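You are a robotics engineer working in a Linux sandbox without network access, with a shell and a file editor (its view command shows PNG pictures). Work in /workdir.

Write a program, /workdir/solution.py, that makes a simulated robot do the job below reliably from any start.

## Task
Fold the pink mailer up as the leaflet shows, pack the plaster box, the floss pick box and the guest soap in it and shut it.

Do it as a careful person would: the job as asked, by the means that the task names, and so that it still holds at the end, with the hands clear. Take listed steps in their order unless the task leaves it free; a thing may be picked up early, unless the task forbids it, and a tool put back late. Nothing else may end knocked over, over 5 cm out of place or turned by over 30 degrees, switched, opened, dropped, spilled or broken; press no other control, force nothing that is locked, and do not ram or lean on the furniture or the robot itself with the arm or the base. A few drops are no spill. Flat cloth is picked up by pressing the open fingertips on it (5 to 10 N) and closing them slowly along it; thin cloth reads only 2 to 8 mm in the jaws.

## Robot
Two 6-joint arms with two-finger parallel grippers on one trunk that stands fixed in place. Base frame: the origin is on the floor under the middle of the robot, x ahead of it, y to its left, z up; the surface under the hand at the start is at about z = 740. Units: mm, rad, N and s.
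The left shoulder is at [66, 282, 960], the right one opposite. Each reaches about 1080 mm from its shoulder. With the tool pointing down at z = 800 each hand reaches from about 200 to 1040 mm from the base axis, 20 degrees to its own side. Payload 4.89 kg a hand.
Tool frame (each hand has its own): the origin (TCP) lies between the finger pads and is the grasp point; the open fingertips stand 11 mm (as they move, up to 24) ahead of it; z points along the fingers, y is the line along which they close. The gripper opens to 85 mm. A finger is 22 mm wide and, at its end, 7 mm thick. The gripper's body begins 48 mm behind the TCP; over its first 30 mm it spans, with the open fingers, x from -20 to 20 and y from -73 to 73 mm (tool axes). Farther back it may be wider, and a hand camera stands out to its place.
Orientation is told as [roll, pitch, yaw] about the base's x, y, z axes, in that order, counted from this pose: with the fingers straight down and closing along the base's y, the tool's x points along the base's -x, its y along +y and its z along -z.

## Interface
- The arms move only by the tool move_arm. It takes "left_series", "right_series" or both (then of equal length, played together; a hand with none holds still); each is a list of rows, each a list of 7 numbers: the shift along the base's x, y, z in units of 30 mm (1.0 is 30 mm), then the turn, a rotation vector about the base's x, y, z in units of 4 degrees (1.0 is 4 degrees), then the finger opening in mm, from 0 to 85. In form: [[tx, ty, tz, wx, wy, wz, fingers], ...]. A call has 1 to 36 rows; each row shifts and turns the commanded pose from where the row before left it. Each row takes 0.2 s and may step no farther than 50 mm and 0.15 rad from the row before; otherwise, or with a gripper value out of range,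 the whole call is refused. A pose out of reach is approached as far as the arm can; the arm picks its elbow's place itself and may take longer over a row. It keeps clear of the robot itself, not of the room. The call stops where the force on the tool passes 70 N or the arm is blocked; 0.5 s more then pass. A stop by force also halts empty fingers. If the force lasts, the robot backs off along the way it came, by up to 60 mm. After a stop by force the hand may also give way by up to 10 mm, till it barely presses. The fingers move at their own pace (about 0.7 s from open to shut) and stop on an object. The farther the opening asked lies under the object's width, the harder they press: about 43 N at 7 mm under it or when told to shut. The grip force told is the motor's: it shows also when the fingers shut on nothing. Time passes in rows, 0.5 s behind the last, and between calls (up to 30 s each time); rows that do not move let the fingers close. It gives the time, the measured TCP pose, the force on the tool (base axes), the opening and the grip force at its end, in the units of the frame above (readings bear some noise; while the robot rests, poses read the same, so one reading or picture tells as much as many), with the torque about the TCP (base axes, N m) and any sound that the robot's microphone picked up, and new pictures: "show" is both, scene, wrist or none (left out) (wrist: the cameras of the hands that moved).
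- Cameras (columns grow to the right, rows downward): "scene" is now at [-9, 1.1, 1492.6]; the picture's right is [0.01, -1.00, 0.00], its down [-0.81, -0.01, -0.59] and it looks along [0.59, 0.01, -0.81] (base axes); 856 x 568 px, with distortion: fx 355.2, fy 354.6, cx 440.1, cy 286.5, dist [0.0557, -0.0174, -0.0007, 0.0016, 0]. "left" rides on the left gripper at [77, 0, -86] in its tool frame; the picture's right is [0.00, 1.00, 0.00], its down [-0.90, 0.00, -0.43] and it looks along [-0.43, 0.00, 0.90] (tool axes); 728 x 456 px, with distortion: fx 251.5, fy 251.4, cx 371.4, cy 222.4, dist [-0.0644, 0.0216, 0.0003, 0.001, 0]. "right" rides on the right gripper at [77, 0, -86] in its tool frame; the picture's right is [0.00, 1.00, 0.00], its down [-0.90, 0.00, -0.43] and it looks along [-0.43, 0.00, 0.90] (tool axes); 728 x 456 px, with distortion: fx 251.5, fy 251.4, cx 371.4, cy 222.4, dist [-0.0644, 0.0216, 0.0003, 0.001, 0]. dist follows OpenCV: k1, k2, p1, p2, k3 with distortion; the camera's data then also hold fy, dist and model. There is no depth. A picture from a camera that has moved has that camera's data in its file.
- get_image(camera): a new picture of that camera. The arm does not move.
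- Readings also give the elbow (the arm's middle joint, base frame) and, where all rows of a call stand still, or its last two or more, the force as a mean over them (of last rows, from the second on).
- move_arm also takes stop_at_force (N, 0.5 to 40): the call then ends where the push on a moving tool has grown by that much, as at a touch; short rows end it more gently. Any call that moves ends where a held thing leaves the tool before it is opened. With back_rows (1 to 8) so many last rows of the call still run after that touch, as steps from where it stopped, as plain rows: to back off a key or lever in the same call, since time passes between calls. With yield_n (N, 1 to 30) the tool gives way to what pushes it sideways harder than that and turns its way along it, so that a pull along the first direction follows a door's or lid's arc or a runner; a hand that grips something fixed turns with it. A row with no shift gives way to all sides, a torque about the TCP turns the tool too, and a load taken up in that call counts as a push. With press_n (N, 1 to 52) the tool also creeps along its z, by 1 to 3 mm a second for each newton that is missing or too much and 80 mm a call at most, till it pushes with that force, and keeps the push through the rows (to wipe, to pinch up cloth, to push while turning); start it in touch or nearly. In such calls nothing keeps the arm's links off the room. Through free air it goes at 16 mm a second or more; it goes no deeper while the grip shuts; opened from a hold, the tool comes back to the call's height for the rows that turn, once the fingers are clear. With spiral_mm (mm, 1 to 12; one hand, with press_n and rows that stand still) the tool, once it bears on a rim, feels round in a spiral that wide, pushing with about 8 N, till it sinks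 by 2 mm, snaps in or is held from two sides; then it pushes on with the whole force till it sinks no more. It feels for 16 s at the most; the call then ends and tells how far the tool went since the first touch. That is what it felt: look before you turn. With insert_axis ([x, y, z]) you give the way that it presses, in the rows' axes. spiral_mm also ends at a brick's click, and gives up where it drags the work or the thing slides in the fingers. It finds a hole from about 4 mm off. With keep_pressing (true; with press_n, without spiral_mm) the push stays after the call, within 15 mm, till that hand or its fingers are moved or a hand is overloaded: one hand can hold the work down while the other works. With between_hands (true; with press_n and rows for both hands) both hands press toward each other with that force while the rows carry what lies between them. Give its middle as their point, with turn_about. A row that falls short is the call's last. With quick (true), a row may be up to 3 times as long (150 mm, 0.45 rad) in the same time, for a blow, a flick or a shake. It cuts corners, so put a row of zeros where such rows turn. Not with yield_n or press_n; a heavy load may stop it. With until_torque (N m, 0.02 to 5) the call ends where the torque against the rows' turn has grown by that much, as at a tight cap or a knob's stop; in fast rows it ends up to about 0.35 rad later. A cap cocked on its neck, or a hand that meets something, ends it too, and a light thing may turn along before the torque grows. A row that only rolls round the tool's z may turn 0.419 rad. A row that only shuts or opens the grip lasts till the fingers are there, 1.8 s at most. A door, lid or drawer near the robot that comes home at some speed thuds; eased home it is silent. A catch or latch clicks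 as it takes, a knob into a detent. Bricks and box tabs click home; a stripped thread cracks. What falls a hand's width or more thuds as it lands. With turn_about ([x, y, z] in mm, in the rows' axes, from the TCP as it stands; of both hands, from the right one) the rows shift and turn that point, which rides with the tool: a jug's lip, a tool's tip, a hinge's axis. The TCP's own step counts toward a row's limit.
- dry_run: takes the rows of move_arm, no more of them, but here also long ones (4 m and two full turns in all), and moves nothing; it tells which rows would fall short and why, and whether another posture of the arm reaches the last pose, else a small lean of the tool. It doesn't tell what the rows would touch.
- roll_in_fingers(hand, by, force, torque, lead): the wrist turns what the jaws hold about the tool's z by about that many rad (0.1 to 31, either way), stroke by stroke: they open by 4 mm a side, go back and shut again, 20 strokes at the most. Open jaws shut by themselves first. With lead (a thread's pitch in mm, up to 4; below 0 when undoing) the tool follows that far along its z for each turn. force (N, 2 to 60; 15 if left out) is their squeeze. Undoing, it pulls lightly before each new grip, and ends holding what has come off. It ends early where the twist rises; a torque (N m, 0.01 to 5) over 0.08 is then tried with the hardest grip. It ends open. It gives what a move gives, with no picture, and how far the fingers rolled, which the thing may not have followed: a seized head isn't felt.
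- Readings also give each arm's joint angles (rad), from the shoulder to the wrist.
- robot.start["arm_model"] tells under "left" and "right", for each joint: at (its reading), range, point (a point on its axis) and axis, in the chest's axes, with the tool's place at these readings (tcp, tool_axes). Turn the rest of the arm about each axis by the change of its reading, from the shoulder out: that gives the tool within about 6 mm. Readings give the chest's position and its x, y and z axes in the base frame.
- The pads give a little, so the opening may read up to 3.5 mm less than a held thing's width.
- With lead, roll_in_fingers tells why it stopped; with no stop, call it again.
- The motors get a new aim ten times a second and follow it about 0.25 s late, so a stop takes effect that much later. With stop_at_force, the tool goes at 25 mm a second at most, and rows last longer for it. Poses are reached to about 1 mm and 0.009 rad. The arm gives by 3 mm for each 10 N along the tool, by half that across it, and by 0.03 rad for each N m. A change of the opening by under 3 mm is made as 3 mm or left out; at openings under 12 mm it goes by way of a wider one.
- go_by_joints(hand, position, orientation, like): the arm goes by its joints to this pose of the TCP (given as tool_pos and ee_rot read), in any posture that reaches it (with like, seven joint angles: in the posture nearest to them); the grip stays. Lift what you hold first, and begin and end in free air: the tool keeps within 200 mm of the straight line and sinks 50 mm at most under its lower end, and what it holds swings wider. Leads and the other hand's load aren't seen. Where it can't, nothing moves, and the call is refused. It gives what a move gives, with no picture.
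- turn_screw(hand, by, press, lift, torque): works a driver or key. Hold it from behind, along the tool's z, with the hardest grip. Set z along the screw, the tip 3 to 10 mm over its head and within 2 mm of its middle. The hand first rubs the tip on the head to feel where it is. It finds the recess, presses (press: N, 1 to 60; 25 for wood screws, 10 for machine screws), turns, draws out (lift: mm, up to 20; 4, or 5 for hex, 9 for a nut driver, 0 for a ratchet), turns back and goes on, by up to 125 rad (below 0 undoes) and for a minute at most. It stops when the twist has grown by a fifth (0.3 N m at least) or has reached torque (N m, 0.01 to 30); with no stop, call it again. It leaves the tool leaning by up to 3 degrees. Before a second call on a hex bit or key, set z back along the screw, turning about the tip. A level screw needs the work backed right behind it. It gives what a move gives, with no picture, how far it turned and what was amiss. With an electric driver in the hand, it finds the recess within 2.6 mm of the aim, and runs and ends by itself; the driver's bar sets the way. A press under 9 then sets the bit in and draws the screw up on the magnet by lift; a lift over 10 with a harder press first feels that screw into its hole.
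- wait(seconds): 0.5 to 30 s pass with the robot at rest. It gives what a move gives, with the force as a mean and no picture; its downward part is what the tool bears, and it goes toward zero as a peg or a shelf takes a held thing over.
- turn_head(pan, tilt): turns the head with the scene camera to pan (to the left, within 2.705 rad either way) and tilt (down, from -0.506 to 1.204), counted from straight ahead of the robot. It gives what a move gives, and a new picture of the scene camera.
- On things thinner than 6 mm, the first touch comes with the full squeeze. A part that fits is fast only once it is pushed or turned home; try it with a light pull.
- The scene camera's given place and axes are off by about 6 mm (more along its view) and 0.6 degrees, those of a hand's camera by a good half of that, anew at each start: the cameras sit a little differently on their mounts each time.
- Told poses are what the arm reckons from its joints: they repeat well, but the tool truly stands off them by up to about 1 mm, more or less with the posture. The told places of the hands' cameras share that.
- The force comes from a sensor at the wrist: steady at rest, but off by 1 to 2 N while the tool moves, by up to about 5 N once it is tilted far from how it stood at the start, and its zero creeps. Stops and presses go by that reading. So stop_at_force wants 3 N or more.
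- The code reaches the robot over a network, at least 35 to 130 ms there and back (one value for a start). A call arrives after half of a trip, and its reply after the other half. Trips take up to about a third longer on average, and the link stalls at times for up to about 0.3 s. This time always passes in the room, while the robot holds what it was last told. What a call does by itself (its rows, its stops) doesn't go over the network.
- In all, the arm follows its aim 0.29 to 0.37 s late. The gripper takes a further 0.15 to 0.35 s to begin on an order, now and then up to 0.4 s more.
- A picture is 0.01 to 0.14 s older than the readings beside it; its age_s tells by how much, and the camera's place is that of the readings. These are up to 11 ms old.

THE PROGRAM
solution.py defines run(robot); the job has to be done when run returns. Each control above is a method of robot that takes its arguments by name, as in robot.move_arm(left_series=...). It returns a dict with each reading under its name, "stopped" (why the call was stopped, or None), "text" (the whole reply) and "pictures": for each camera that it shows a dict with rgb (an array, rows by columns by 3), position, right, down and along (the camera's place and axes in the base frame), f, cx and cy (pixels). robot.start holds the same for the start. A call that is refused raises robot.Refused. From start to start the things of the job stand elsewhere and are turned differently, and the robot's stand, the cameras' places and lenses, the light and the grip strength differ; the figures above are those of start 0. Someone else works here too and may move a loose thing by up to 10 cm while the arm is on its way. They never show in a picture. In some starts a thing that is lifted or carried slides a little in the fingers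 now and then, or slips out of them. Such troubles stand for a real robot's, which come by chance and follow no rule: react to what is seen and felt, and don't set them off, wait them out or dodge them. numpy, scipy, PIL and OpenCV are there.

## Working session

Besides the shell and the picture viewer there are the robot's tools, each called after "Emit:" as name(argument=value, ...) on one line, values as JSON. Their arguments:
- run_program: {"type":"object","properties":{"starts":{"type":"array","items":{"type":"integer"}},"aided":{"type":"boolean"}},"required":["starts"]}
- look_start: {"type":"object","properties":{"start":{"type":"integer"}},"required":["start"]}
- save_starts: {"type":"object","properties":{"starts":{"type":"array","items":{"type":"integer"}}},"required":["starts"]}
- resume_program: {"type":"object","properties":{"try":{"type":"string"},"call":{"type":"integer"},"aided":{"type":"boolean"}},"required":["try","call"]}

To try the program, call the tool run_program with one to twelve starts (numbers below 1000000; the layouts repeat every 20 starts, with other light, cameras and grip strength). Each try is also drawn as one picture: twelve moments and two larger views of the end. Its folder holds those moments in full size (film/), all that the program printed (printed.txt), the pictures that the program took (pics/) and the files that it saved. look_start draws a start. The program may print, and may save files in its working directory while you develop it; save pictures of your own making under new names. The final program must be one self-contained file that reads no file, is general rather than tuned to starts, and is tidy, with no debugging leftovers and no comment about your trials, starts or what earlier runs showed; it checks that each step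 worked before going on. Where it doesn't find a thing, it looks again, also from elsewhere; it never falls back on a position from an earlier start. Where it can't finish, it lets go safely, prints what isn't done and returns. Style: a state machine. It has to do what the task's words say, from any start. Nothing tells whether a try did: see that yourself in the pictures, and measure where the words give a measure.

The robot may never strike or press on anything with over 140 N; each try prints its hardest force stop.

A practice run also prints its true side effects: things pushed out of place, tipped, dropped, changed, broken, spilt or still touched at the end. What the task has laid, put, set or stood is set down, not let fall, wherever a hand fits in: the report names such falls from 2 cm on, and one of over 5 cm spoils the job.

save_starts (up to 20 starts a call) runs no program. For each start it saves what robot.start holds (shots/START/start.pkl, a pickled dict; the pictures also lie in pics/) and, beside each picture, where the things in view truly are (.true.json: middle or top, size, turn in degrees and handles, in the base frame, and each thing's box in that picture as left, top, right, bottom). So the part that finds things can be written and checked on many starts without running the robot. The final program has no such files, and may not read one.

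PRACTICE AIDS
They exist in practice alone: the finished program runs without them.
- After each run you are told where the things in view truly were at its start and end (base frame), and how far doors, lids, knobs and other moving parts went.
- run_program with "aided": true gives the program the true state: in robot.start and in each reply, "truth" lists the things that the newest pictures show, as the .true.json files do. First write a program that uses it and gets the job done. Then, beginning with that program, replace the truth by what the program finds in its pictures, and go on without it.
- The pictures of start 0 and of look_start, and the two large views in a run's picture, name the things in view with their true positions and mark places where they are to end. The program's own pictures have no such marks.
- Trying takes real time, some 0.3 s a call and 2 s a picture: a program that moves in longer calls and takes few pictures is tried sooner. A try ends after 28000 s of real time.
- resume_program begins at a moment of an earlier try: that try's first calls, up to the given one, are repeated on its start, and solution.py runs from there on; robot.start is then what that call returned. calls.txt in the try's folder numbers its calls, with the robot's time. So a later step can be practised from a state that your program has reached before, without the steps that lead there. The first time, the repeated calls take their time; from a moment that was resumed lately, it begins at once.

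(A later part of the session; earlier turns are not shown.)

```bash
cd /workdir && ls && cat dev/lib4.py dev/e16.py
```

```text
dev
pics
runs
shots
solution.py
start0
import numpy as np, json, time, os
from scipy.spatial.transform import Rotation as Rot
np.set_printoptions(precision=1,suppress=True,linewidth=200)
R0=np.diag([-1.,1,-1])
X,Y,Z=np.eye(3)
A=lambda *v:np.array(v,float)
sin=lambda d:np.sin(np.radians(d)); cos=lambda d:np.cos(np.radians(d))
def rot(axis,deg):
    a=np.array(axis,float); return Rot.from_rotvec(a/np.linalg.norm(a)*np.radians(deg)).as_matrix()
def ori(yaw=0,lu=0,lv=0):
    l=np.hypot(lu,lv); R=rot(Z,yaw)@R0
    return R if l<1e-6 else rot([-lv,lu,0],l)@R
def tipz(o): return 11+np.sqrt(57.5**2-(37-(85-o)/2)**2)-44
def pose_of(r,h):
    return np.array(r[h+'_tool_pos'],float), Rot.from_euler('xyz',r[h+'_ee_rot']).as_matrix()@R0
LOG=open('log.txt','w'); T0=time.time()
def print(*a):
    LOG.write(' '.join(str(x) for x in a)+'\n'); LOG.flush()
try: START=int(os.getcwd().split('start')[-1].split('_')[0])
except Exception: START=0
SHORT={'front wall':'F','back wall':'B','lid':'lid','tuck flap':'flap'}
H=('left','right')
class Bot:
    def __init__(s,robot):
        s.robot=robot; s.r=robot.start; s.n=0
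        s.cmd={h:pose_of(s.r,h) for h in H}
        s.grip={h:float(np.clip(s.r[h+'_opening'],0,85)) for h in H}
        for h in H:
            if s.grip[h]<2: s.grip[h]=0
        s.T={}; s.C=A(0,0,740); s.M=np.eye(3); s.ang={}; s.last={}; s.watch=(); s.holder=None
        s.note(robot.start)
    def note(s,r):
        s.clicks=getattr(s,'clicks',0)+sum(l.count('click') for l in r.get('text','').split('\n') if l.startswith('heard'))
        for t in r.get('truth',[]):
            n=t['name'].replace('pink mailer ',''); s.T[n]=t
            if 'now' in t: s.ang[SHORT.get(n,''.join(w[0] for w in n.split()))]=t['now']
    def angles(s,tag='',cams=('scene',),frame=False):
        seen={}; m=''
        for cam in cams:
            r=s.robot.get_image(camera=cam); s.note(r); s.n+=1
            for t in r['truth']:
                n=t['name'].replace('pink mailer ','')
                if 'now' in t: seen[SHORT.get(n,''.join(w[0] for w in n.split()))]=t['now']
                if n=='pink mailer': m='M%d,%d,%.0f%s'%(*t['centre'][:2],t['yaw']+90,' tilt%s'%t['tilt'] if t['tilt'] else '')
        print('  #%d t=%.0f'%(s.n,s.r['clock']),tag,m,' '.join('%s=%.0f'%kv for kv in sorted(seen.items()) if abs(kv[1]-s.last.get(kv[0],0))>1.2 or kv[0] in s.watch))
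        s.last.update({k:v for k,v in seen.items() if abs(v-s.last.get(k,0))>1.2})
        if frame: s.frame()
    def frame(s):
        m=s.T['pink mailer']; s.C=A(*m['centre'][:2],740); s.M=rot(Z,m['yaw']+90)
    def W(s,p): return s.C+s.M@np.array(p,float)
    def pose(s,p,R,o=0,y=0,step=None):
        w=(s.W(p-R@A(0,y,tipz(o))),s.M@R,o)
        return w if step is None else w+(step,)
    def tip(s,h):
        p,R=pose_of(s.r,h); return s.M.T@(p+R[:,2]*tipz(np.clip(s.r[h+'_opening'],0,85))-s.C)
    def force(s,h): return s.M.T@np.array(s.r[h+'_force'],float)
    def rows(s,h,way,step=48,rstep=0.148):
        p0,Rr=s.cmd[h]; rows=[]
        for w in way:
            p=p0 if w is None else np.array(w[0],float); w=w or (p,)
            R=Rr if len(w)<2 or w[1] is None else w[1]
            if len(w)>2 and w[2] is not None: s.grip[h]=w[2]
            rv=Rot.from_matrix(R@Rr.T).as_rotvec()
            n=int(max(1,np.ceil(np.linalg.norm(p-p0)/(w[3] if len(w)>3 else step)),np.ceil(np.linalg.norm(rv)/rstep)))
            rows+=[[float(v) for v in list((p-p0)/n/30)+list(np.degrees(rv)/n/4)+[s.grip[h]]]]*n
            p0,Rr=p,R
        s.cmd[h]=(p0,Rr)
        return rows
    def move(s,left=None,right=None,step=48,show=None,tag=None,both=False,**kw):
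        st={h:s.cmd[h] for h in H}
        ser={h:s.rows(h,w,step) for h,w in(('left',left),('right',right)) if w}
        n=max(len(v) for v in ser.values())
        for h in ser: ser[h]=ser[h]+[[0]*6+[s.grip[h]]]*(n-len(ser[h]))
        i=tries=0
        while i<n:
            a={h+'_series':v[i:i+36] for h,v in ser.items()}
            if show and i+36>=n: a['show']=show
            s.r=s.robot.move_arm(**a,**kw); s.note(s.r); s.n+=1
            extra=[l for l in s.r['text'].split('\n')[1:] if l and not l.startswith(('left','right','chest','head','stop','clock'))]
            if extra: print('   !!',s.n,str(extra)[:300])
            why=s.r['stopped']
            hard=why and 'passed its limit' in why
            if hard: print('   HARD',s.n,why[:60])
            if hard and s.holder and s.holder[0] not in ser:
                s.sync(s.holder[0]); s.press(*s.holder)
            if why and ('held thing left' in why or hard) and not kw and tries<3:
                tries+=1
                k=min(n-1,max(0,i+int(why.split('row ')[1].split()[0])-(3 if hard else 1))); print('   (again from row %d of %d)'%(k+1,n))
                for h in ser:
                    p,R=st[h]
                    for row in ser[h][:k+1]: p=p+A(*row[:3])*30; R=Rot.from_rotvec(np.radians(A(*row[3:6])*4)).as_matrix()@R
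                    end,g=s.cmd[h],s.grip[h]; s.sync(h); st[h]=s.cmd[h]
                    ser[h]=s.rows(h,[(p,R,ser[h][k][6])])+ser[h][k+1:]; s.cmd[h],s.grip[h]=end,g
                n=max(len(v) for v in ser.values()); i=0
                for h in ser: ser[h]=ser[h]+[[0]*6+[s.grip[h]]]*(n-len(ser[h]))
                continue
            if why: break
            i+=36
        if s.r['stopped'] or 'press_n' in kw:
            for h in ser: s.cmd[h]=(pose_of(s.r,h)[0],s.cmd[h][1] if 'stop_at_force' in kw or 'press_n' in kw else pose_of(s.r,h)[1])
        bad=s.r['stopped'] and 'as was asked' not in s.r['stopped']
        off=any(np.linalg.norm(s.r[h+'_tool_pos']-s.cmd[h][0])>8 for h in ser) and tag!=''
        if tag or bad or off:
            print(s.n,tag,' | '.join('%s tip%s e%s F%s%s'%(h[0],s.tip(h),s.M.T@(s.r[h+'_tool_pos']-s.cmd[h][0]),s.force(h),' o%.1f'%s.r[h+'_opening'] if s.grip[h] not in(0,85) or 2<s.r[h+'_opening']<83 else '') for h in (H if both else ser)),s.r['stopped'][:120] if bad else 'touch' if s.r['stopped'] else '')
        return s.r
    def go(s,h,*way,**kw): return s.move(**{h:list(way)},**kw)
    def by(s,h,d,o=None,step=48): return (s.cmd[h][0]+s.M@np.array(d,float),None,o,step)
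    def rel(s,h,d,**kw): return s.go(h,(s.cmd[h][0]+s.M@np.array(d,float),),**kw)
    def sync(s,h): s.cmd[h]=pose_of(s.r,h)
    def hold_way(s,u,v,R,o=0,high=120):
        low=11*abs(R[2,0])+(o/2+7)*abs(R[2,1])
        return [s.pose(A(u,v,high),R,o),s.pose(A(u,v,low+16),R,o),s.pose(A(u,v,low+5),R,o)]
    def press(s,h,f,tag=None):
        s.go(h,None,None,None,press_n=f,insert_axis=[0,0,-1],keep_pressing=True,tag=tag); s.holder=(h,f)
    def unhold(s,h,up=40):
        if s.holder and s.holder[0]==h: s.holder=None
        s.rel(h,[0,0,up],tag=''); s.sync(h)
    def lift_way(s,hinge,d,L,R,high=60):
        half=11*abs(R[:,0]@d)+7*abs(R[:,1]@d); p=hinge*[1,1,0]+d*(L+half+6)
        return [s.pose(p+Z*high,R),s.pose(p+Z*14,R),s.pose(p+Z*3,R)]
    def lift(s,h,hinge,d,L,R,push=14,to=52):
        s.rel(h,[0,0,-7],step=0.7,stop_at_force=4)
        s.trace=[]; z0=s.cmd[h][0][2]; f0=s.force(h)@d; dw=s.M@d
        s.go(h,s.by(h,Z*0.7),None,s.by(h,Z*0.7-d*4,step=4),s.by(h,Z*0.5-d*8.5,step=1.5),None,None)
        for k in range(6):
            f=s.force(h)@d-f0; rise=s.r[h+'_tool_pos'][2]-z0
            s.trace.append('%.0f/%.1f'%(f,rise))
            if f>push-2 or rise>2.2: break
            adv=3.5 if f<2.5 else min((push-f)/2.3,4)
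            dz=-(rise-0.5)*(1+min(adv*2.3/max(f,3),1)) if rise>0.9 else 0
            s.go(h,s.by(h,-d*adv+Z*dz,step=2),None,None)
        p=s.cmd[h][0]; pre=(s.r[h+'_tool_pos']-p)@dw; c=p+dw*(pre-L)
        way=[(c+(dw*cos(t)+Z*sin(t))*(L-np.interp(t,[24,50],[pre,min(pre,3.5)])),) for t in np.arange(3,to+1,4)]
        s.go(h,*way,None,tag='arc '+' '.join(s.trace))
        return s.force(h)@d-f0>1.8
    def sweep(s,hinge,d,L,R,th,depth,o=0,step=None):
        e=d*cos(th)+Z*sin(th); n=d*sin(th)-Z*cos(th); f=-R[:,2]
        K=hinge+1.5*n+(L*e-depth*f if f@n<0 else (L-depth)*e)
        y,x=R[:,1]@d,R[:,0]@d
        if abs(y)>abs(x): return s.pose(K,R,o,-np.sign(y)*(o/2+7),step)
        return s.pose(K+np.sign(x)*R[:,0]*11,R,o,0,step)
    def pause(s,t):
        s.r=s.robot.wait(seconds=t); s.n+=1; s.note(s.r)
        if 'heard' in s.r['text']: print('   !!',s.n,[l for l in s.r['text'].split('\n') if 'heard' in l])
    def wrap(s,O,a,n,R,r,eps,t=1.5,omin=0,wide=60,step=None):
        C=r*A(-cos(eps),sin(eps))+t*A(-sin(eps),-cos(eps))
        nB=C[1]-7*np.clip((100-eps)/20,0,1)
        o=max(nB+t,omin)+np.interp(eps,[105,125],[12,0])
        if eps<90: o=max(o,wide)
        o=float(np.clip(o,0,85))
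        return s.pose(O+a*(C[0]-11*abs(R[:,0]@a))+n*nB,R,o,np.sign(R[:,1]@n)*o/2,step)
L,Rr='left','right'
def lifts(b):
    Rl=ori(0); hF=A(-61.5,-35,1.5); hT=A(258,-35,1.5)
    b.move(right=b.hold_way(30,-45,ori(0,0,-30),high=150),left=[b.pose(A(-156,-35,200),Rl)]+b.lift_way(hF,-X,77.5,Rl))
    b.press(Rr,52)
    for k in range(3):
        if k: b.go(L,*b.lift_way(hF,-X,77.5,Rl,70))
        if b.lift(L,hF,-X,77.5,Rl,18+2*k): break
    b.go(L,b.by(L,[-9,0,0],step=3),b.by(L,[-45,0,0]),b.pose(A(-150,60,110),Rl),b.pose(A(60,130,110),Rl),b.pose(A(300,40,90),Rl))
    b.angles('front lifted',('scene','left'),frame=True)
    for k in range(3):
        b.go(L,*b.lift_way(hT,X,71,Rl,70))
        if b.lift(L,hT,X,71,Rl,13+3*k,60): break
    b.go(L,b.by(L,[6,0,0],step=3),b.by(L,[45,0,0]))
    b.unhold(Rr,50)
    b.go(Rr,*b.hold_way(0,-160,ori(0,0,-42),high=70))
    b.press(Rr,38)
    b.angles('lifted',('scene','left'),frame=True)
def back(b,to,t):
    Rl=ori(0); hB=A(61.5,-60,1.5)
    p1=lambda t:b.sweep(hB,X,np.interp(t,[7,30],[257,260]),Rl,t,np.interp(t,[7,30,150],[26,30,18]))
    b.go(L,b.pose(A(348,-60,50),Rl),b.pose(A(345,-60,6),Rl),*[p1(t) for t in (7,9,12,16,21,27,34,42,50,58,66,74,82,90,98,106,114,122,130,136)],None); b.angles('back 1')
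    hB=A(61.5,0,1.5)
    bk=lambda t:b.sweep(hB,X,62,ori(-90,np.interp(t,[70,130],[45,20])),t,0,step=20)
    b.go(L,*[p1(t) for t in range(126,65,-11)],b.pose(A(230,0,260),Rl),b.pose(A(240,0,200),ori(-90,15)),b.pose(A(200,0,110),ori(-90,40)),*[bk(t) for t in list(range(45,136,10))+list(np.linspace(141,to,6))],None,tag='back 2')
    b.pause(t); b.angles('waited')
    b.go(L,*[bk(t) for t in (150,142,125,105,85,70)],b.pose(A(170,90,130),ori(-90,30)),b.pose(A(130,230,170),ori(-60,10)),b.pose(A(-60,200,150),Rl),b.pose(A(-168,-40,90),Rl))
    b.angles('back rest',('scene','left'),frame=True)
def front(b,to,t):
    Rl=ori(0); hF=A(-61.5,-70,1.5)
    sw=lambda t:b.sweep(hF,-X,77.5,Rl,t,16)
    b.go(L,b.pose(A(-168,-70,50),Rl),b.pose(A(-168,-70,8),Rl),*[sw(t) for t in list(range(16,130,10))+[134]+list(np.linspace(141,to,5))],None,tag='front over')
    b.pause(t); b.angles('waited')
    Rh=ori(90)
    b.go(L,*[sw(t) for t in(147,140,125,105,85,72)],b.pose(A(-105,-50,120),Rl),b.pose(A(-90,130,130),Rl),b.pose(A(-30,250,110),ori(20,0,25)))
    b.unhold(Rr,40)
    b.move(right=[b.pose(A(-20,-200,120),ori(20,0,-30),50),b.pose(A(-75,-160,130),ori(60,0,-10),50),b.pose(A(-66,-60,120),Rh,50)],left=[b.pose(A(60,240,70),ori(60,0,50))]); b.angles('front rest',('scene','right'),frame=True)
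    b.go(Rr,b.pose(A(-65,-60,45),Rh,50),b.pose(A(-61.5,-60,45),Rh,20),b.pose(A(-61.5,-60,45),Rh,0),None,None,None); b.press(Rr,28)
    b.angles('front held',('scene','right'),frame=True)
def ear(b,h,side,sg,to,w=20):
    def at(g,r=42):
        R=rot(Z,side*sg*np.interp(g,[70,150],[0,15]))@ori(90*side,0,57*side)
        e=side*Y*cos(g)-sg*X*sin(g); m=sg*X*cos(g)+side*Y*sin(g)
        return b.pose(A(sg*63.5,side*95,w)+r*e+m*(1.5+7*abs(R[:,1]@m)+11*abs(R[:,0]@m)),R)
    p=at(-32,46)
    b.go(h,(p[0]+b.M@A(0,side*52,14),p[1],0),p,*[at(g) for g in np.linspace(-16,to,13)],None,None,None,tag='ear'); b.angles('ear in',(h,))
    p=at(100)
    b.go(h,at(135),p,(p[0]+b.M@A(0,side*85,20),p[1],0))
    b.angles('ear rest',(h,),frame=True)
def repush(b,to):
    R=ori(90,48,22); at=lambda t:b.sweep(A(61.5,70,1.5),X,56,R,t,0,step=10)
    b.go(L,b.pose(A(100,215,60),ori(90,25,45)),b.pose(A(125,150,62),R),b.pose(A(105,70,56),R),at(76),at(to),None,None,tag='repush'); b.angles('repush',(L,'scene'))
    b.go(L,at(76),b.pose(A(115,80,58),R),b.pose(A(125,160,62),R),b.pose(A(80,225,60),ori(90,20,48))); b.angles('repushed',(L,'scene'))
def side_wall(b,h,side,var):
    R=ori(0); d=side*Y; hI=A(0,side*178.5,1.5); hO=A(-18,side*98.5,1.5); n=h[0]
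    b.go(h,b.pose(A(0,side*250,90),ori(45*side,0,35*side)),*b.lift_way(hI,d,79.5,R,60))
    for k in range(2):
        if k: b.go(h,*b.lift_way(hI,d,79.5,R,70))
        if b.lift(h,hI,d,79.5,R,11+3*k,56): break
    b.angles('side lifted',(h,),frame=True)
    way=[b.by(h,d*4,step=2),b.by(h,d*30),b.pose(A(-9,side*285,45),ori(0,0,20*side)),b.pose(A(-18,side*278,8),ori(0,0,35*side))]
    for t in (9,12,16,21,27,34,42,50,58,66,74,82,88):
        way.append(b.sweep(hO,d,156,ori(0,0,side*max(0,35*(1-(t-9)/60))),t,np.interp(t,[9,16,60,88],[15,24,26,38]),np.interp(t,[50,82],[0,50])))
    b.go(h,*way,tag='side up'); b.angles('side up',(h,'scene'),frame=True)
    O=A(-18,side*95.5,78.5)
    wr=lambda e:b.wrap(O,-Z,-d,R,np.interp(e,[70,180],[38,62]),e,t=4.5,wide=50)
    b.go(h,*[wr(e) for e in range(15,91,12)],*[wr(e) for e in range(96,137,8)],tag='roll 136'); b.angles('roll 136',(h,'scene'))
    b.watch=(n+'iw',n+'wt',n+'ow'); c0=b.clicks
    b.go(h,*[wr(e) for e in range(144,170,8)],b.pose(O-Z*61,R,14),b.pose(O-Z*61,R,0),None,None,None,tag='pinch'); b.angles('pinch',(h,))
    for k in range(3):
        if k: b.go(h,b.by(h,Z*0,40),None,None,b.pose(O-Z*50,R,40),b.pose(O-Z*61,R,30),b.pose(O-Z*61,R,0),None,None,None,tag='pinch')
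        p=b.cmd[h][0].copy(); p[:2]=b.r[h+'_tool_pos'][:2]
        b.go(h,(p,None,(9,9.5,10)[(var+k)%3]),None,None,None,None,tag='loose')
        b.go(h,None,None,None,None,press_n=52,insert_axis=[0,0,-1],keep_pressing=True,tag='palm'); b.angles('palm',(h,))
        for j in range(5):
            if b.clicks>c0: break
            b.pause(1.5)
        b.angles('pressed',(h,'scene'),frame=True)
        if b.clicks>c0: break
    b.watch=()
    return b.clicks>c0
def ridge(b,h,side,f=32):
    R=ori(-90*side,0,25*side); p=A(-18,side*100,80)+6*R[:,0]
    b.go(h,b.pose(p+A(0,side*45,50),R,56),b.pose(p+Z*18,R,56),b.pose(p+Z*5,R,56))
    b.press(h,f,'ridge')
dirn=lambda a:A(-sin(a),0,cos(a)); nrm=lambda a:A(cos(a),0,sin(a))
def flap(b,h,yaw,v,to,hold):
    C=A(61.5,v,198); o=14
    def at(f,o=o,up=0):
        t=np.interp(f,[30,100],[0,25]); R=ori(yaw,-t); ax=dirn(t); back=nrm(t)
        T=C+71*dirn(f)+1.5*nrm(f)
        hh=14/np.tan(np.radians(f-t)) if f-t<90 else 21/np.tan(np.radians(f-t))
        return b.pose(T+back*5-ax*(hh-up),R,o,0,25)
    b.go(h,at(30,50,60),at(30,50,2),at(30),None,None,*[at(f) for f in range(38,95,8)],tag='flap 94'); b.angles('flap 94',(h,'scene'))
    b.go(h,*[at(f) for f in np.linspace(102,to,5)],None,tag='flap over'); b.angles('flap over',(h,'scene'))
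    if hold: b.pause(hold)
    b.go(h,*[at(f) for f in (110,90,70)],at(60,14,40)); b.angles('flap rest',(h,'scene'),frame=True)
def wing(b,h,side,to):
    Re=ori(90*side,0,72*side); O=A(61.5,side*87,122)
    wr=lambda e,r=48,**k:b.wrap(O,-side*Y,-X,Re,r,e,omin=8,**k)
    p=wr(-25,50)
    b.go(h,b.pose(A(60,side*215,230),ori(90*side,0,35*side),60),(p[0]+b.M@A(0,side*60,15),p[1],p[2]),p,*[wr(e) for e in range(-12,80,13)],tag='wing 79'); b.angles('wing 79',(h,'scene'))
    b.go(h,*[wr(e) for e in np.linspace(92,to,7)],None,tag='wing in'); b.angles('wing in',(h,'scene'))
    p=wr(95,42)
    b.go(h,wr(140),wr(115,45),p,(p[0]+b.M@A(0,side*85,30),p[1],p[2]))
    b.angles('wing rest',(h,'scene'),frame=True)
def straddle(b,yaw,v,lam,phi,d=47,wide=None,up=0):
    t=np.interp(lam,[0,55],[0,20]); R=ori(yaw,-t); back=nrm(t); HL=A(61.5,v,78.5)
    B=HL+119.5*dirn(lam)+d*dirn(lam+phi)+1.5*nrm(lam+phi)
    o=((HL+1.5*nrm(lam)-B)@nrm(lam))/(back@nrm(lam)); Apt=B+back*o
    if wide: return b.pose(Apt-back*wide/2,R,wide,0,20)
    if lam+phi-t<90: B=B+back*7*(90-lam-phi+t)/30
    o+=np.interp(phi,[85,105],[10,0])
    return b.pose(B+back*o/2+dirn(t)*up,R,float(o),0,20)
def close(b,h,yaw,v,phi):
    st=lambda l,f,**k:straddle(b,yaw,v,l,f,**k)
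    b.go(h,b.pose(A(0,v+150*np.sign(yaw),300),ori(yaw),60),st(0,62,up=50,d=52),*[st(0,f,d=np.interp(f,[70,110],[52,47])) for f in (62,72,82,92,102,phi)],None,tag='straddle'); b.angles('straddle',(h,'scene'))
    b.go(h,*[st(l,phi) for l in range(6,49,6)],None,tag='lid 48'); b.angles('lid 48',(h,'scene'))
    b.go(h,*[st(l,phi) for l in (52,56,60,63)],None,tag='lid 63'); b.angles('lid 63',(h,'scene'))
    R=ori(yaw,-20); HL=A(61.5,v,78.5)
    push=lambda l,a:b.pose(HL+a*dirn(l)+1.5*nrm(l)-nrm(20)*42.5,R,85,0,12)
    b.go(h,st(63,phi,wide=85),None,None,*[push(l,np.interp(l,[63,85],[76,100])) for l in (67,72,77,82,86,89)],None,tag='lid 89'); b.angles('lid 89',(h,'scene'))
    b.go(h,b.by(h,-Z*8,step=2),None,None,None,tag='home'); b.angles('home',(h,'scene'))
    b.go(h,b.by(h,Z*20,step=8),b.by(h,Z*60)); b.angles('let go',(h,'scene'))
def run(robot):
    b=Bot(robot); b.frame(); var=START//20%6
    lifts(b); back(b,(158,163,168)[var%3],7); front(b,(152,155,158)[var%3],4)
    to=162
    ear(b,L,1,1,to)
    if var!=2: repush(b,(93,96)[var//3])
    ear(b,L,1,-1,to)
    if not side_wall(b,L,1,var): return
    b.go(L,b.by(L,Z*0,0),None,None,None,press_n=25,insert_axis=[0,0,-1],keep_pressing=True,tag='hold'); b.holder=(L,25)
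    b.go(Rr,b.by(Rr,Z*0,30),None,None,b.by(Rr,Z*75),tag=''); b.sync(Rr)
    b.go(Rr,b.pose(A(-70,-150,140),ori(60,0,-10),30),b.pose(A(-20,-240,110),ori(0,0,-30)),b.pose(A(60,-240,70),ori(-60,0,-50))); b.angles('right',('right','scene'),frame=True)
    ear(b,Rr,-1,1,to); ear(b,Rr,-1,-1,to)
    if not side_wall(b,Rr,-1,var): return
    b.holder=None
    b.move(**{h:[b.by(h,Z*0,45),None,None,b.by(h,Z*100)] for h in H},tag=''); b.sync(L); b.sync(Rr)
    b.move(left=[b.pose(A(-25,110,130),ori(0),45),b.pose(A(-30,190,150),ori(-20,0,15),45)],right=[b.pose(A(-40,-170,200),ori(0),45),b.pose(A(-30,-140,300),ori(-40),45)]); b.angles('boxed',(Rr,'scene'),frame=True)
    ridge(b,L,1); b.angles('ridge',(Rr,'scene'),frame=True)
    flap(b,Rr,-90,-30,(130,140)[var%2],(0,0,2)[var%3])
    wing(b,Rr,-1,(170,175,178)[var%3])
    b.go(Rr,b.pose(A(-30,-220,150),ori(0,0,-30),56)); ridge(b,Rr,-1); b.unhold(L,40)
    b.go(L,b.pose(A(-30,220,150),ori(0,0,30),60),b.pose(A(-20,230,160),ori(90,0,30),60)); b.angles('swap',(L,'scene'),frame=True)
    wing(b,L,1,(170,175,178)[var%3])
    close(b,L,90,15,(113,116)[var//3])
    b.unhold(Rr,40); b.pause(3); b.angles('end',(L,'scene'))
```

```bash
cd /workdir && cat dev/model.py dev/vis.py dev/mont.py; ls dev runs; ls runs/016_start360 runs/016_start360/pics | head -80
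```

```text
import numpy as np
from scipy.spatial.transform import Rotation as Rot
def mirror(p): return p+[(u,-v) for u,v in p[::-1]]
PANELS={'floor':(None,None,None,mirror([(-61.5,98.5),(61.5,98.5)])),
 'F':('floor',(-61.5,0),(0,1),mirror([(-128,0),(-131,8),(-139,11),(-139,95),(-61.5,95)])),
 'B':('floor',(61.5,0),(0,-1),mirror([(61.5,95),(138.5,95)])),
 'lid':('B',(138.5,0),(0,-1),mirror([(138.5,87),(258,87)])),
 'flap':('lid',(258,0),(0,-1),mirror([(258,83),(309,83),(319,80.5),(326.5,73),(329,63)]))}
for n,s in (('l',1),('r',-1)):
    f=lambda p:[(u,s*v) for u,v in p]
    ear=[(63.5,95),(63.5,147.5),(67.5,151.5),(120,151.5),(134,127),(136.5,95)]
    PANELS[n+'be']=('B',(0,s*95),(s,0),f(ear)); PANELS[n+'fe']=('F',(0,s*95),(s,0),f([(-u,v) for u,v in ear]))
    PANELS[n+'lw']=('lid',(0,s*87),(s,0),f([(140,87),(145,110),(158,127),(175,144),(190,156),(227,156),(251,87)]))
    PANELS[n+'ow']=('floor',(0,s*98.5),(s,0),f([(-61.5,98.5),(-61.5,175.5),(61.5,175.5),(61.5,98.5)]))
    PANELS[n+'wt']=(n+'ow',(0,s*175.5),(s,0),f([(-58,175.5),(-58,181.5),(58,181.5),(58,175.5)]))
    PANELS[n+'iw']=(n+'wt',(0,s*181.5),(s,0),f([(-58,181.5),(-54,258),(54,258),(58,181.5)]))
def frames(ang):
    T={'floor':(np.eye(3),np.zeros(3))}
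    for k,(par,h,ax,_) in PANELS.items():
        if par is None: continue
        R,t=T[par]; h=np.array([*h,1.5]); Q=Rot.from_rotvec(np.array([*ax,0])*np.radians(ang.get(k,0))).as_matrix()
        T[k]=(R@Q,t+R@(h-Q@h))
    return T
import numpy as np, json, cv2
from PIL import Image
def load(f):
    c=json.load(open(f.replace('.png','.json')))
    c['rgb']=np.array(Image.open(f).convert('RGB'))
    for k in('position','right','down','along','dist'): c[k]=np.array(c[k],float)
    return c
def project(c,P):
    d=np.asarray(P,float)-c['position']
    z=d@c['along']; z=np.where(z<1e-3,1e-3,z); x=d@c['right']/z; y=d@c['down']/z
    k1,k2,p1,p2,k3=c['dist']; r2=x*x+y*y; s=1+k1*r2+k2*r2**2+k3*r2**3
    xd=x*s+2*p1*x*y+p2*(r2+2*x*x); yd=y*s+p1*(r2+2*y*y)+2*p2*x*y
    u=c['f']*xd+c['cx']; v=c['fy']*yd+c['cy']
    u=np.where(r2>4,-1000,u)
    return np.stack([u,v],-1)
def rect(c,x0,x1,y0,y1,z,res):
    xs=np.arange(x1,x0,-res); ys=np.arange(y1,y0,-res)
    X,Y=np.meshgrid(xs,ys,indexing='ij')
    uv=project(c,np.stack([X,Y,np.full_like(X,z)],-1)).astype(np.float32)
    return cv2.remap(c['rgb'],uv[...,0],uv[...,1],cv2.INTER_CUBIC),uv
import sys
from PIL import Image, ImageDraw
# usage: mont.py out cols scale rot files...
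out,cols,sc,rot=sys.argv[1],int(sys.argv[2]),float(sys.argv[3]),int(sys.argv[4])
ims=[]
for f in sys.argv[5:]:
    im=Image.open(f).convert('RGB')
    if rot: im=im.rotate(rot,expand=True)
    im=im.resize((int(im.width*sc),int(im.height*sc)),Image.LANCZOS)
    ImageDraw.Draw(im).text((3,3),f.split('/')[-1],fill=(255,255,0))
    ims.append(im)
w=max(i.width for i in ims);h=max(i.height for i in ims)
W=Image.new('RGB',(w*cols,h*((len(ims)+cols-1)//cols)))
for k,im in enumerate(ims): W.paste(im,((k%cols)*w,(k//cols)*h))
W.save(out)
dev:
clear.py
e13.py
e14.py
e15.py
e16.py
fake.py
kin.py
last.sh
lib0.py
lib1.py
lib2.py
lib3.py
lib4.py
model.py
mont.py
vis.py

runs:
002_start0
003_start0
004_start0
005_start0
006_start0
007_start0
008_start0
009_start0
010_start0
011_start0
012_start0
013_start0
013_start20
013_start40
013_start60
014_start0
014_start100
014_start120
014_start140
014_start160
014_start180
014_start20
014_start200
014_start220
014_start40
014_start60
014_start80
015_start240
015_start260
015_start280
015_start300
015_start320
015_start340
016_start360
016_start380
016_start400
016_start420
016_start440
016_start460
runs/016_start360:
calls.txt
film
film.png
log.txt
pics
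printed.txt
solution.py

runs/016_start360/pics:
000_left.json
000_left.png
000_right.json
000_right.png
000_scene.json
000_scene.png
013_scene.json
013_scene.png
014_left.json
014_left.png
027_scene.json
027_scene.png
028_left.json
028_left.png
031_scene.json
031_scene.png
037_scene.json
037_scene.png
040_scene.json
040_scene.png
041_left.json
041_left.png
045_scene.json
045_scene.png
050_scene.json
050_scene.png
051_right.json
051_right.png
054_scene.json
054_scene.png
055_right.json
055_right.png
058_left.json
058_left.png
060_left.json
060_left.png
063_left.json
063_left.png
064_scene.json
064_scene.png
066_left.json
066_left.png
067_scene.json
067_scene.png
070_left.json
070_left.png
072_left.json
072_left.png
080_left.json
080_left.png
082_left.json
082_left.png
083_scene.json
083_scene.png
085_left.json
085_left.png
086_scene.json
086_scene.png
088_left.json
088_left.png
091_left.json
091_left.png
099_left.json
099_left.png
100_scene.json
100_scene.png
104_left.json
104_left.png
105_left.json
105_left.png
```

```bash
cd /workdir && cat runs/016_start360/log.txt
```

```text
8 arc 3/0.2 12/0.3 12/0.3 17/0.3 l tip[-117.1  -34.1   59.7] e[-2.6  1.3  2.3] F[-13.5   2.3  10.8] 
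  #11 t=23 front lifted M510,311,0 F=22
16 arc 6/0.9 14/2.3 l tip[305.3 -34.2  61.5] e[1.7 0.3 3.6] F[ 7.1 -0.9  6.3] 
  #22 t=42 lifted M509,311,0 flap=27
  #24 t=48 back 1 M509,311,0 B=121 flap=38 lid=10
26 back 2 l tip[16.7  0.2 33.7] e[ 5.4  0.1 10.1] F[ 9.1  0.9 26.6] 
  #28 t=66 waited M509,311,0 B=152 lbe=-44 lid=1 rbe=-44
  #31 t=73 back rest M509,311,0 B=90 flap=28 rbe=-20
32 front over l tip[-22.1 -70.1  36.6] e[-3.1 -0.1  4.9] F[-14.5   2.   17.7] 
  #34 t=83 waited M510,311,0 F=148 lfe=-28 rfe=-28
  #39 t=92 front rest M510,311,0 F=86 lbe=-20 rfe=-11
  #43 t=96 front held M511,311,0 B=88 F=90
44 ear l tip[39.8 58.4 18.8] e[-0.5  0.  -1.1] F[-0.7 -0.9 -1. ] 
  #45 t=102 ear in M510,312,0 B=78 lbe=155 lfe=-11
  #47 t=104 ear rest M510,312,0 lbe=85
48 repush l tip[64.8 68.8 51.6] e[-0.  -0.1 -0.8] F[ 3.4 -0.3  1.3] 
  #50 t=108 repush M510,312,0 B=92
  #53 t=112 repushed M510,312,0 B=90
54 ear l tip[-40.3  58.   20.2] e[-0.1 -0.4  0.3] F[ 1.3  0.2 -1.5] 
  #55 t=118 ear in M511,312,0 B=89 lbe=98 lfe=165
  #57 t=120 ear rest M511,312,0 B=88 lbe=85 lfe=90
62 arc 3/0.3 10/0.8 l tip[ -0.3 226.8  64.7] e[0.4 0.8 2.1] F[0.9 4.6 4.3] 
  #63 t=133 side lifted M511,312,0 liw=45 lwt=13
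64 side up l tip[-18.5 137.2 119.5] e[-0.5 -0.3  0.2] F[-0.3  1.1  1.5] o49.9 
  #66 t=138 side up M511,311,0 liw=54 low=60
67 roll 136 l tip[-18.2  77.5  44.6] e[-0.3 -0.5  0.7] F[-0.3 -0.1  2.2] o44.2 
  #69 t=142 roll 136 M511,311,0 lbe=90 liw=124 low=90 lwt=11
70 pinch l tip[-17.2  95.1  21.9] e[ 0.7 -0.5  4.7] F[-0.8 -2.4 14.9] o9.3 
  #71 t=145 pinch M511,311,0 liw=120 low=90 lwt=59
72 loose l tip[-17.4  94.2  16.7] e[-0.1 -0.9 -0.5] F[-2.   0.9  0.4] o10.2 
73 palm l tip[-16.4  95.    9.2] e[0. 0. 0.] F[ 0.8 -0.3  0.4] o9.3 stopped in row 4 (left hand): the held thing left the tool; the commanded pose is now the measured one
  #74 t=148 palm M512,311,0 liw=110 low=90 lwt=70
  #81 t=158 pressed M512,311,0 liw=111 low=90 lwt=69
82 pinch l tip[-18.2  95.2  16.6] e[-0.3 -0.5 -0.6] F[-0.2 -2.9  0.5] o9.3 
83 loose l tip[-18.6  94.7  17.1] e[-0.4 -0.5 -0.1] F[-0.6 -1.5  0.2] o10.2 
   !! 84 ['heard: click, click']
84 palm l tip[-17.3  95.5   6.5] e[0. 0. 0.] F[-6.9 -1.6 35.5] o9.9 
  #85 t=166 palm M512,311,0 liw=88 low=90 lwt=92
  #87 t=166 pressed M512,311,0 liw=88 low=90 lwt=92
88 hold l tip[-17.5  95.9   6.3] e[0. 0. 0.] F[-1.1  0.  13.4] o9.6 
  #92 t=175 right M511,312,0 liw=86 lwt=95
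93 ear r tip[ 40.1 -58.9  19.8] e[-0.2 -0.6 -0.3] F[-0.4 -0.8 -1. ] 
  #94 t=180 ear in M512,312,0 rbe=160
  #96 t=182 ear rest M511,312,0 rbe=85
97 ear r tip[-40.2 -59.6  20.4] e[ 0.1 -1.3  0.4] F[ 0.8 -1.2 -1. ] 
  #98 t=187 ear in M510,312,-1 B=89 rbe=99 rfe=159
  #100 t=189 ear rest M510,312,-1 rbe=85 rfe=84
106 arc 2/0.3 7/0.4 9/0.4 r tip[   1.  -225.2   64.3] e[ 0.4 -1.   1.4] F[-0.8 -5.5  4.9] 
  #107 t=204 side lifted M510,314,0 riw=46 rwt=12
108 side up r tip[ -18.1 -137.6  119.6] e[-0.1 -0.2  0.3] F[ 0.  -1.   1.7] o49.9 
  #110 t=209 side up M509,312,0 rbe=88 rfe=88 row=66
111 roll 136 r tip[-17.9 -78.3  43.2] e[ 0.1 -0.5 -0.8] F[-0.8 -0.2  1. ] o44.5 
  #113 t=213 roll 136 M509,312,0 rbe=90 rfe=90 riw=116 row=89 rwt=21
114 pinch r tip[-17.8 -94.9  22.7] e[0.1 0.5 5.5] F[-2.6 -1.  11.9] o9.3 
  #115 t=216 pinch M508,312,0 riw=120 row=90 rwt=59
116 loose r tip[-17.9 -94.5  17. ] e[-0.1  0.5 -0.2] F[0.1 0.3 0. ] o10.9 
   !! 117 ['heard: click, click']
117 palm r tip[-16.8 -93.    7.2] e[0. 0. 0.] F[-2.1 -1.   2.7] o18.2 stopped in row 4 (right hand): the held thing left the tool; the commanded pose is now the measured one
  #118 t=220 palm M508,312,0 riw=89 row=90 rwt=90
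  #120 t=220 pressed M508,312,0 riw=89 row=90 rwt=90
  #124 t=226 boxed M508,311,1 lwt=93
126 ridge l tip[-17.6 107.5  75.4] e[0. 0. 0.] F[-2.1 -0.6 29.8] o57.9 
  #128 t=231 ridge M508,312,1 tilt2 
129 flap 94 r tip[ -2.7 -33.7 207.6] e[-0.5 -3.6 14.9] F[ -3.3 -13.3  24.2] o22.1 
  #131 t=237 flap 94 M509,312,1 flap=59 lid=9 llw=-2
   (again from row 6 of 6)
133 flap over r tip[  7.7 -29.5 159.9] e[-0.6  0.4 -0.8] F[-0.4 -0.1  3.7] o13.4 
  #135 t=240 flap over M509,312,1 flap=128 lid=5
  #138 t=243 flap rest M509,312,1 tilt1 flap=69 lid=1
139 wing 79 r tip[  52.6 -101.   121. ] e[ 1.1  0.2 -1. ] F[ 1.2 -2.6 -0.4] o60.5 
  #141 t=248 wing 79 M509,312,0 tilt2 B=91 rlw=70
142 wing in r tip[ 58.1 -42.8 120.1] e[ 0.8  0.7 -1.8] F[-0.5 -1.4 -1.2] o11.5 
  #144 t=250 wing in M509,312,0 tilt2 B=90 lid=-1 rlw=168 rwt=89
  #147 t=252 wing rest M509,312,0 tilt1 rlw=88
150 ridge r tip[ -17.5 -105.1   75.1] e[0. 0. 0.] F[-2.3 -4.  23.1] o57.9 
   (again from row 1 of 1)
  #155 t=269 swap M509,312,0 riw=91
156 wing 79 l tip[ 51.2 101.7 122.5] e[-0.5  0.6  0.5] F[ 1.   2.  -3.2] o60.5 
  #158 t=274 wing 79 M509,312,1 lid=3 llw=76
159 wing in l tip[ 56.6  43.7 122.5] e[-0.8  0.2  0.6] F[-0.9 -0.3 -1.3] o12.2 
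  #161 t=277 wing in M509,312,1 lid=-2 llw=169
  #164 t=279 wing rest M509,312,1 llw=93
165 straddle l tip[ 39.3  14.3 182.9] e[-1.  -0.8  1.8] F[-0.9  0.4  2.9] o46.1 
  #167 t=285 straddle M509,312,1 flap=109 lid=0
168 lid 48 l tip[-19.7  14.4 123.8] e[-0.8 -0.6  1.3] F[-1.4 -0.1  1.6] o52.8 
  #170 t=288 lid 48 M509,312,1 flap=112 lid=45
171 lid 63 l tip[-21.8  14.2  99.8] e[-1.2 -0.9  2.8] F[-2.7  0.4  5. ] o63.7 
  #173 t=290 lid 63 M509,313,1 lid=58
174 lid 89 l tip[-78.9  14.8  69.1] e[-0.6 -0.3  1.8] F[-0.2 -1.5  2.2] 
  #176 t=293 lid 89 M508,313,1 flap=94 lid=86
177 home l tip[-79.1  14.7  61.1] e[-0.8 -0.3  1.8] F[0.4 0.4 1.4] 
  #179 t=295 home M508,313,1 flap=89 lid=91
  #182 t=297 let go M508,313,1 B=91
   (again from row 1 of 1)
  #187 t=303 end M509,313,1 
```

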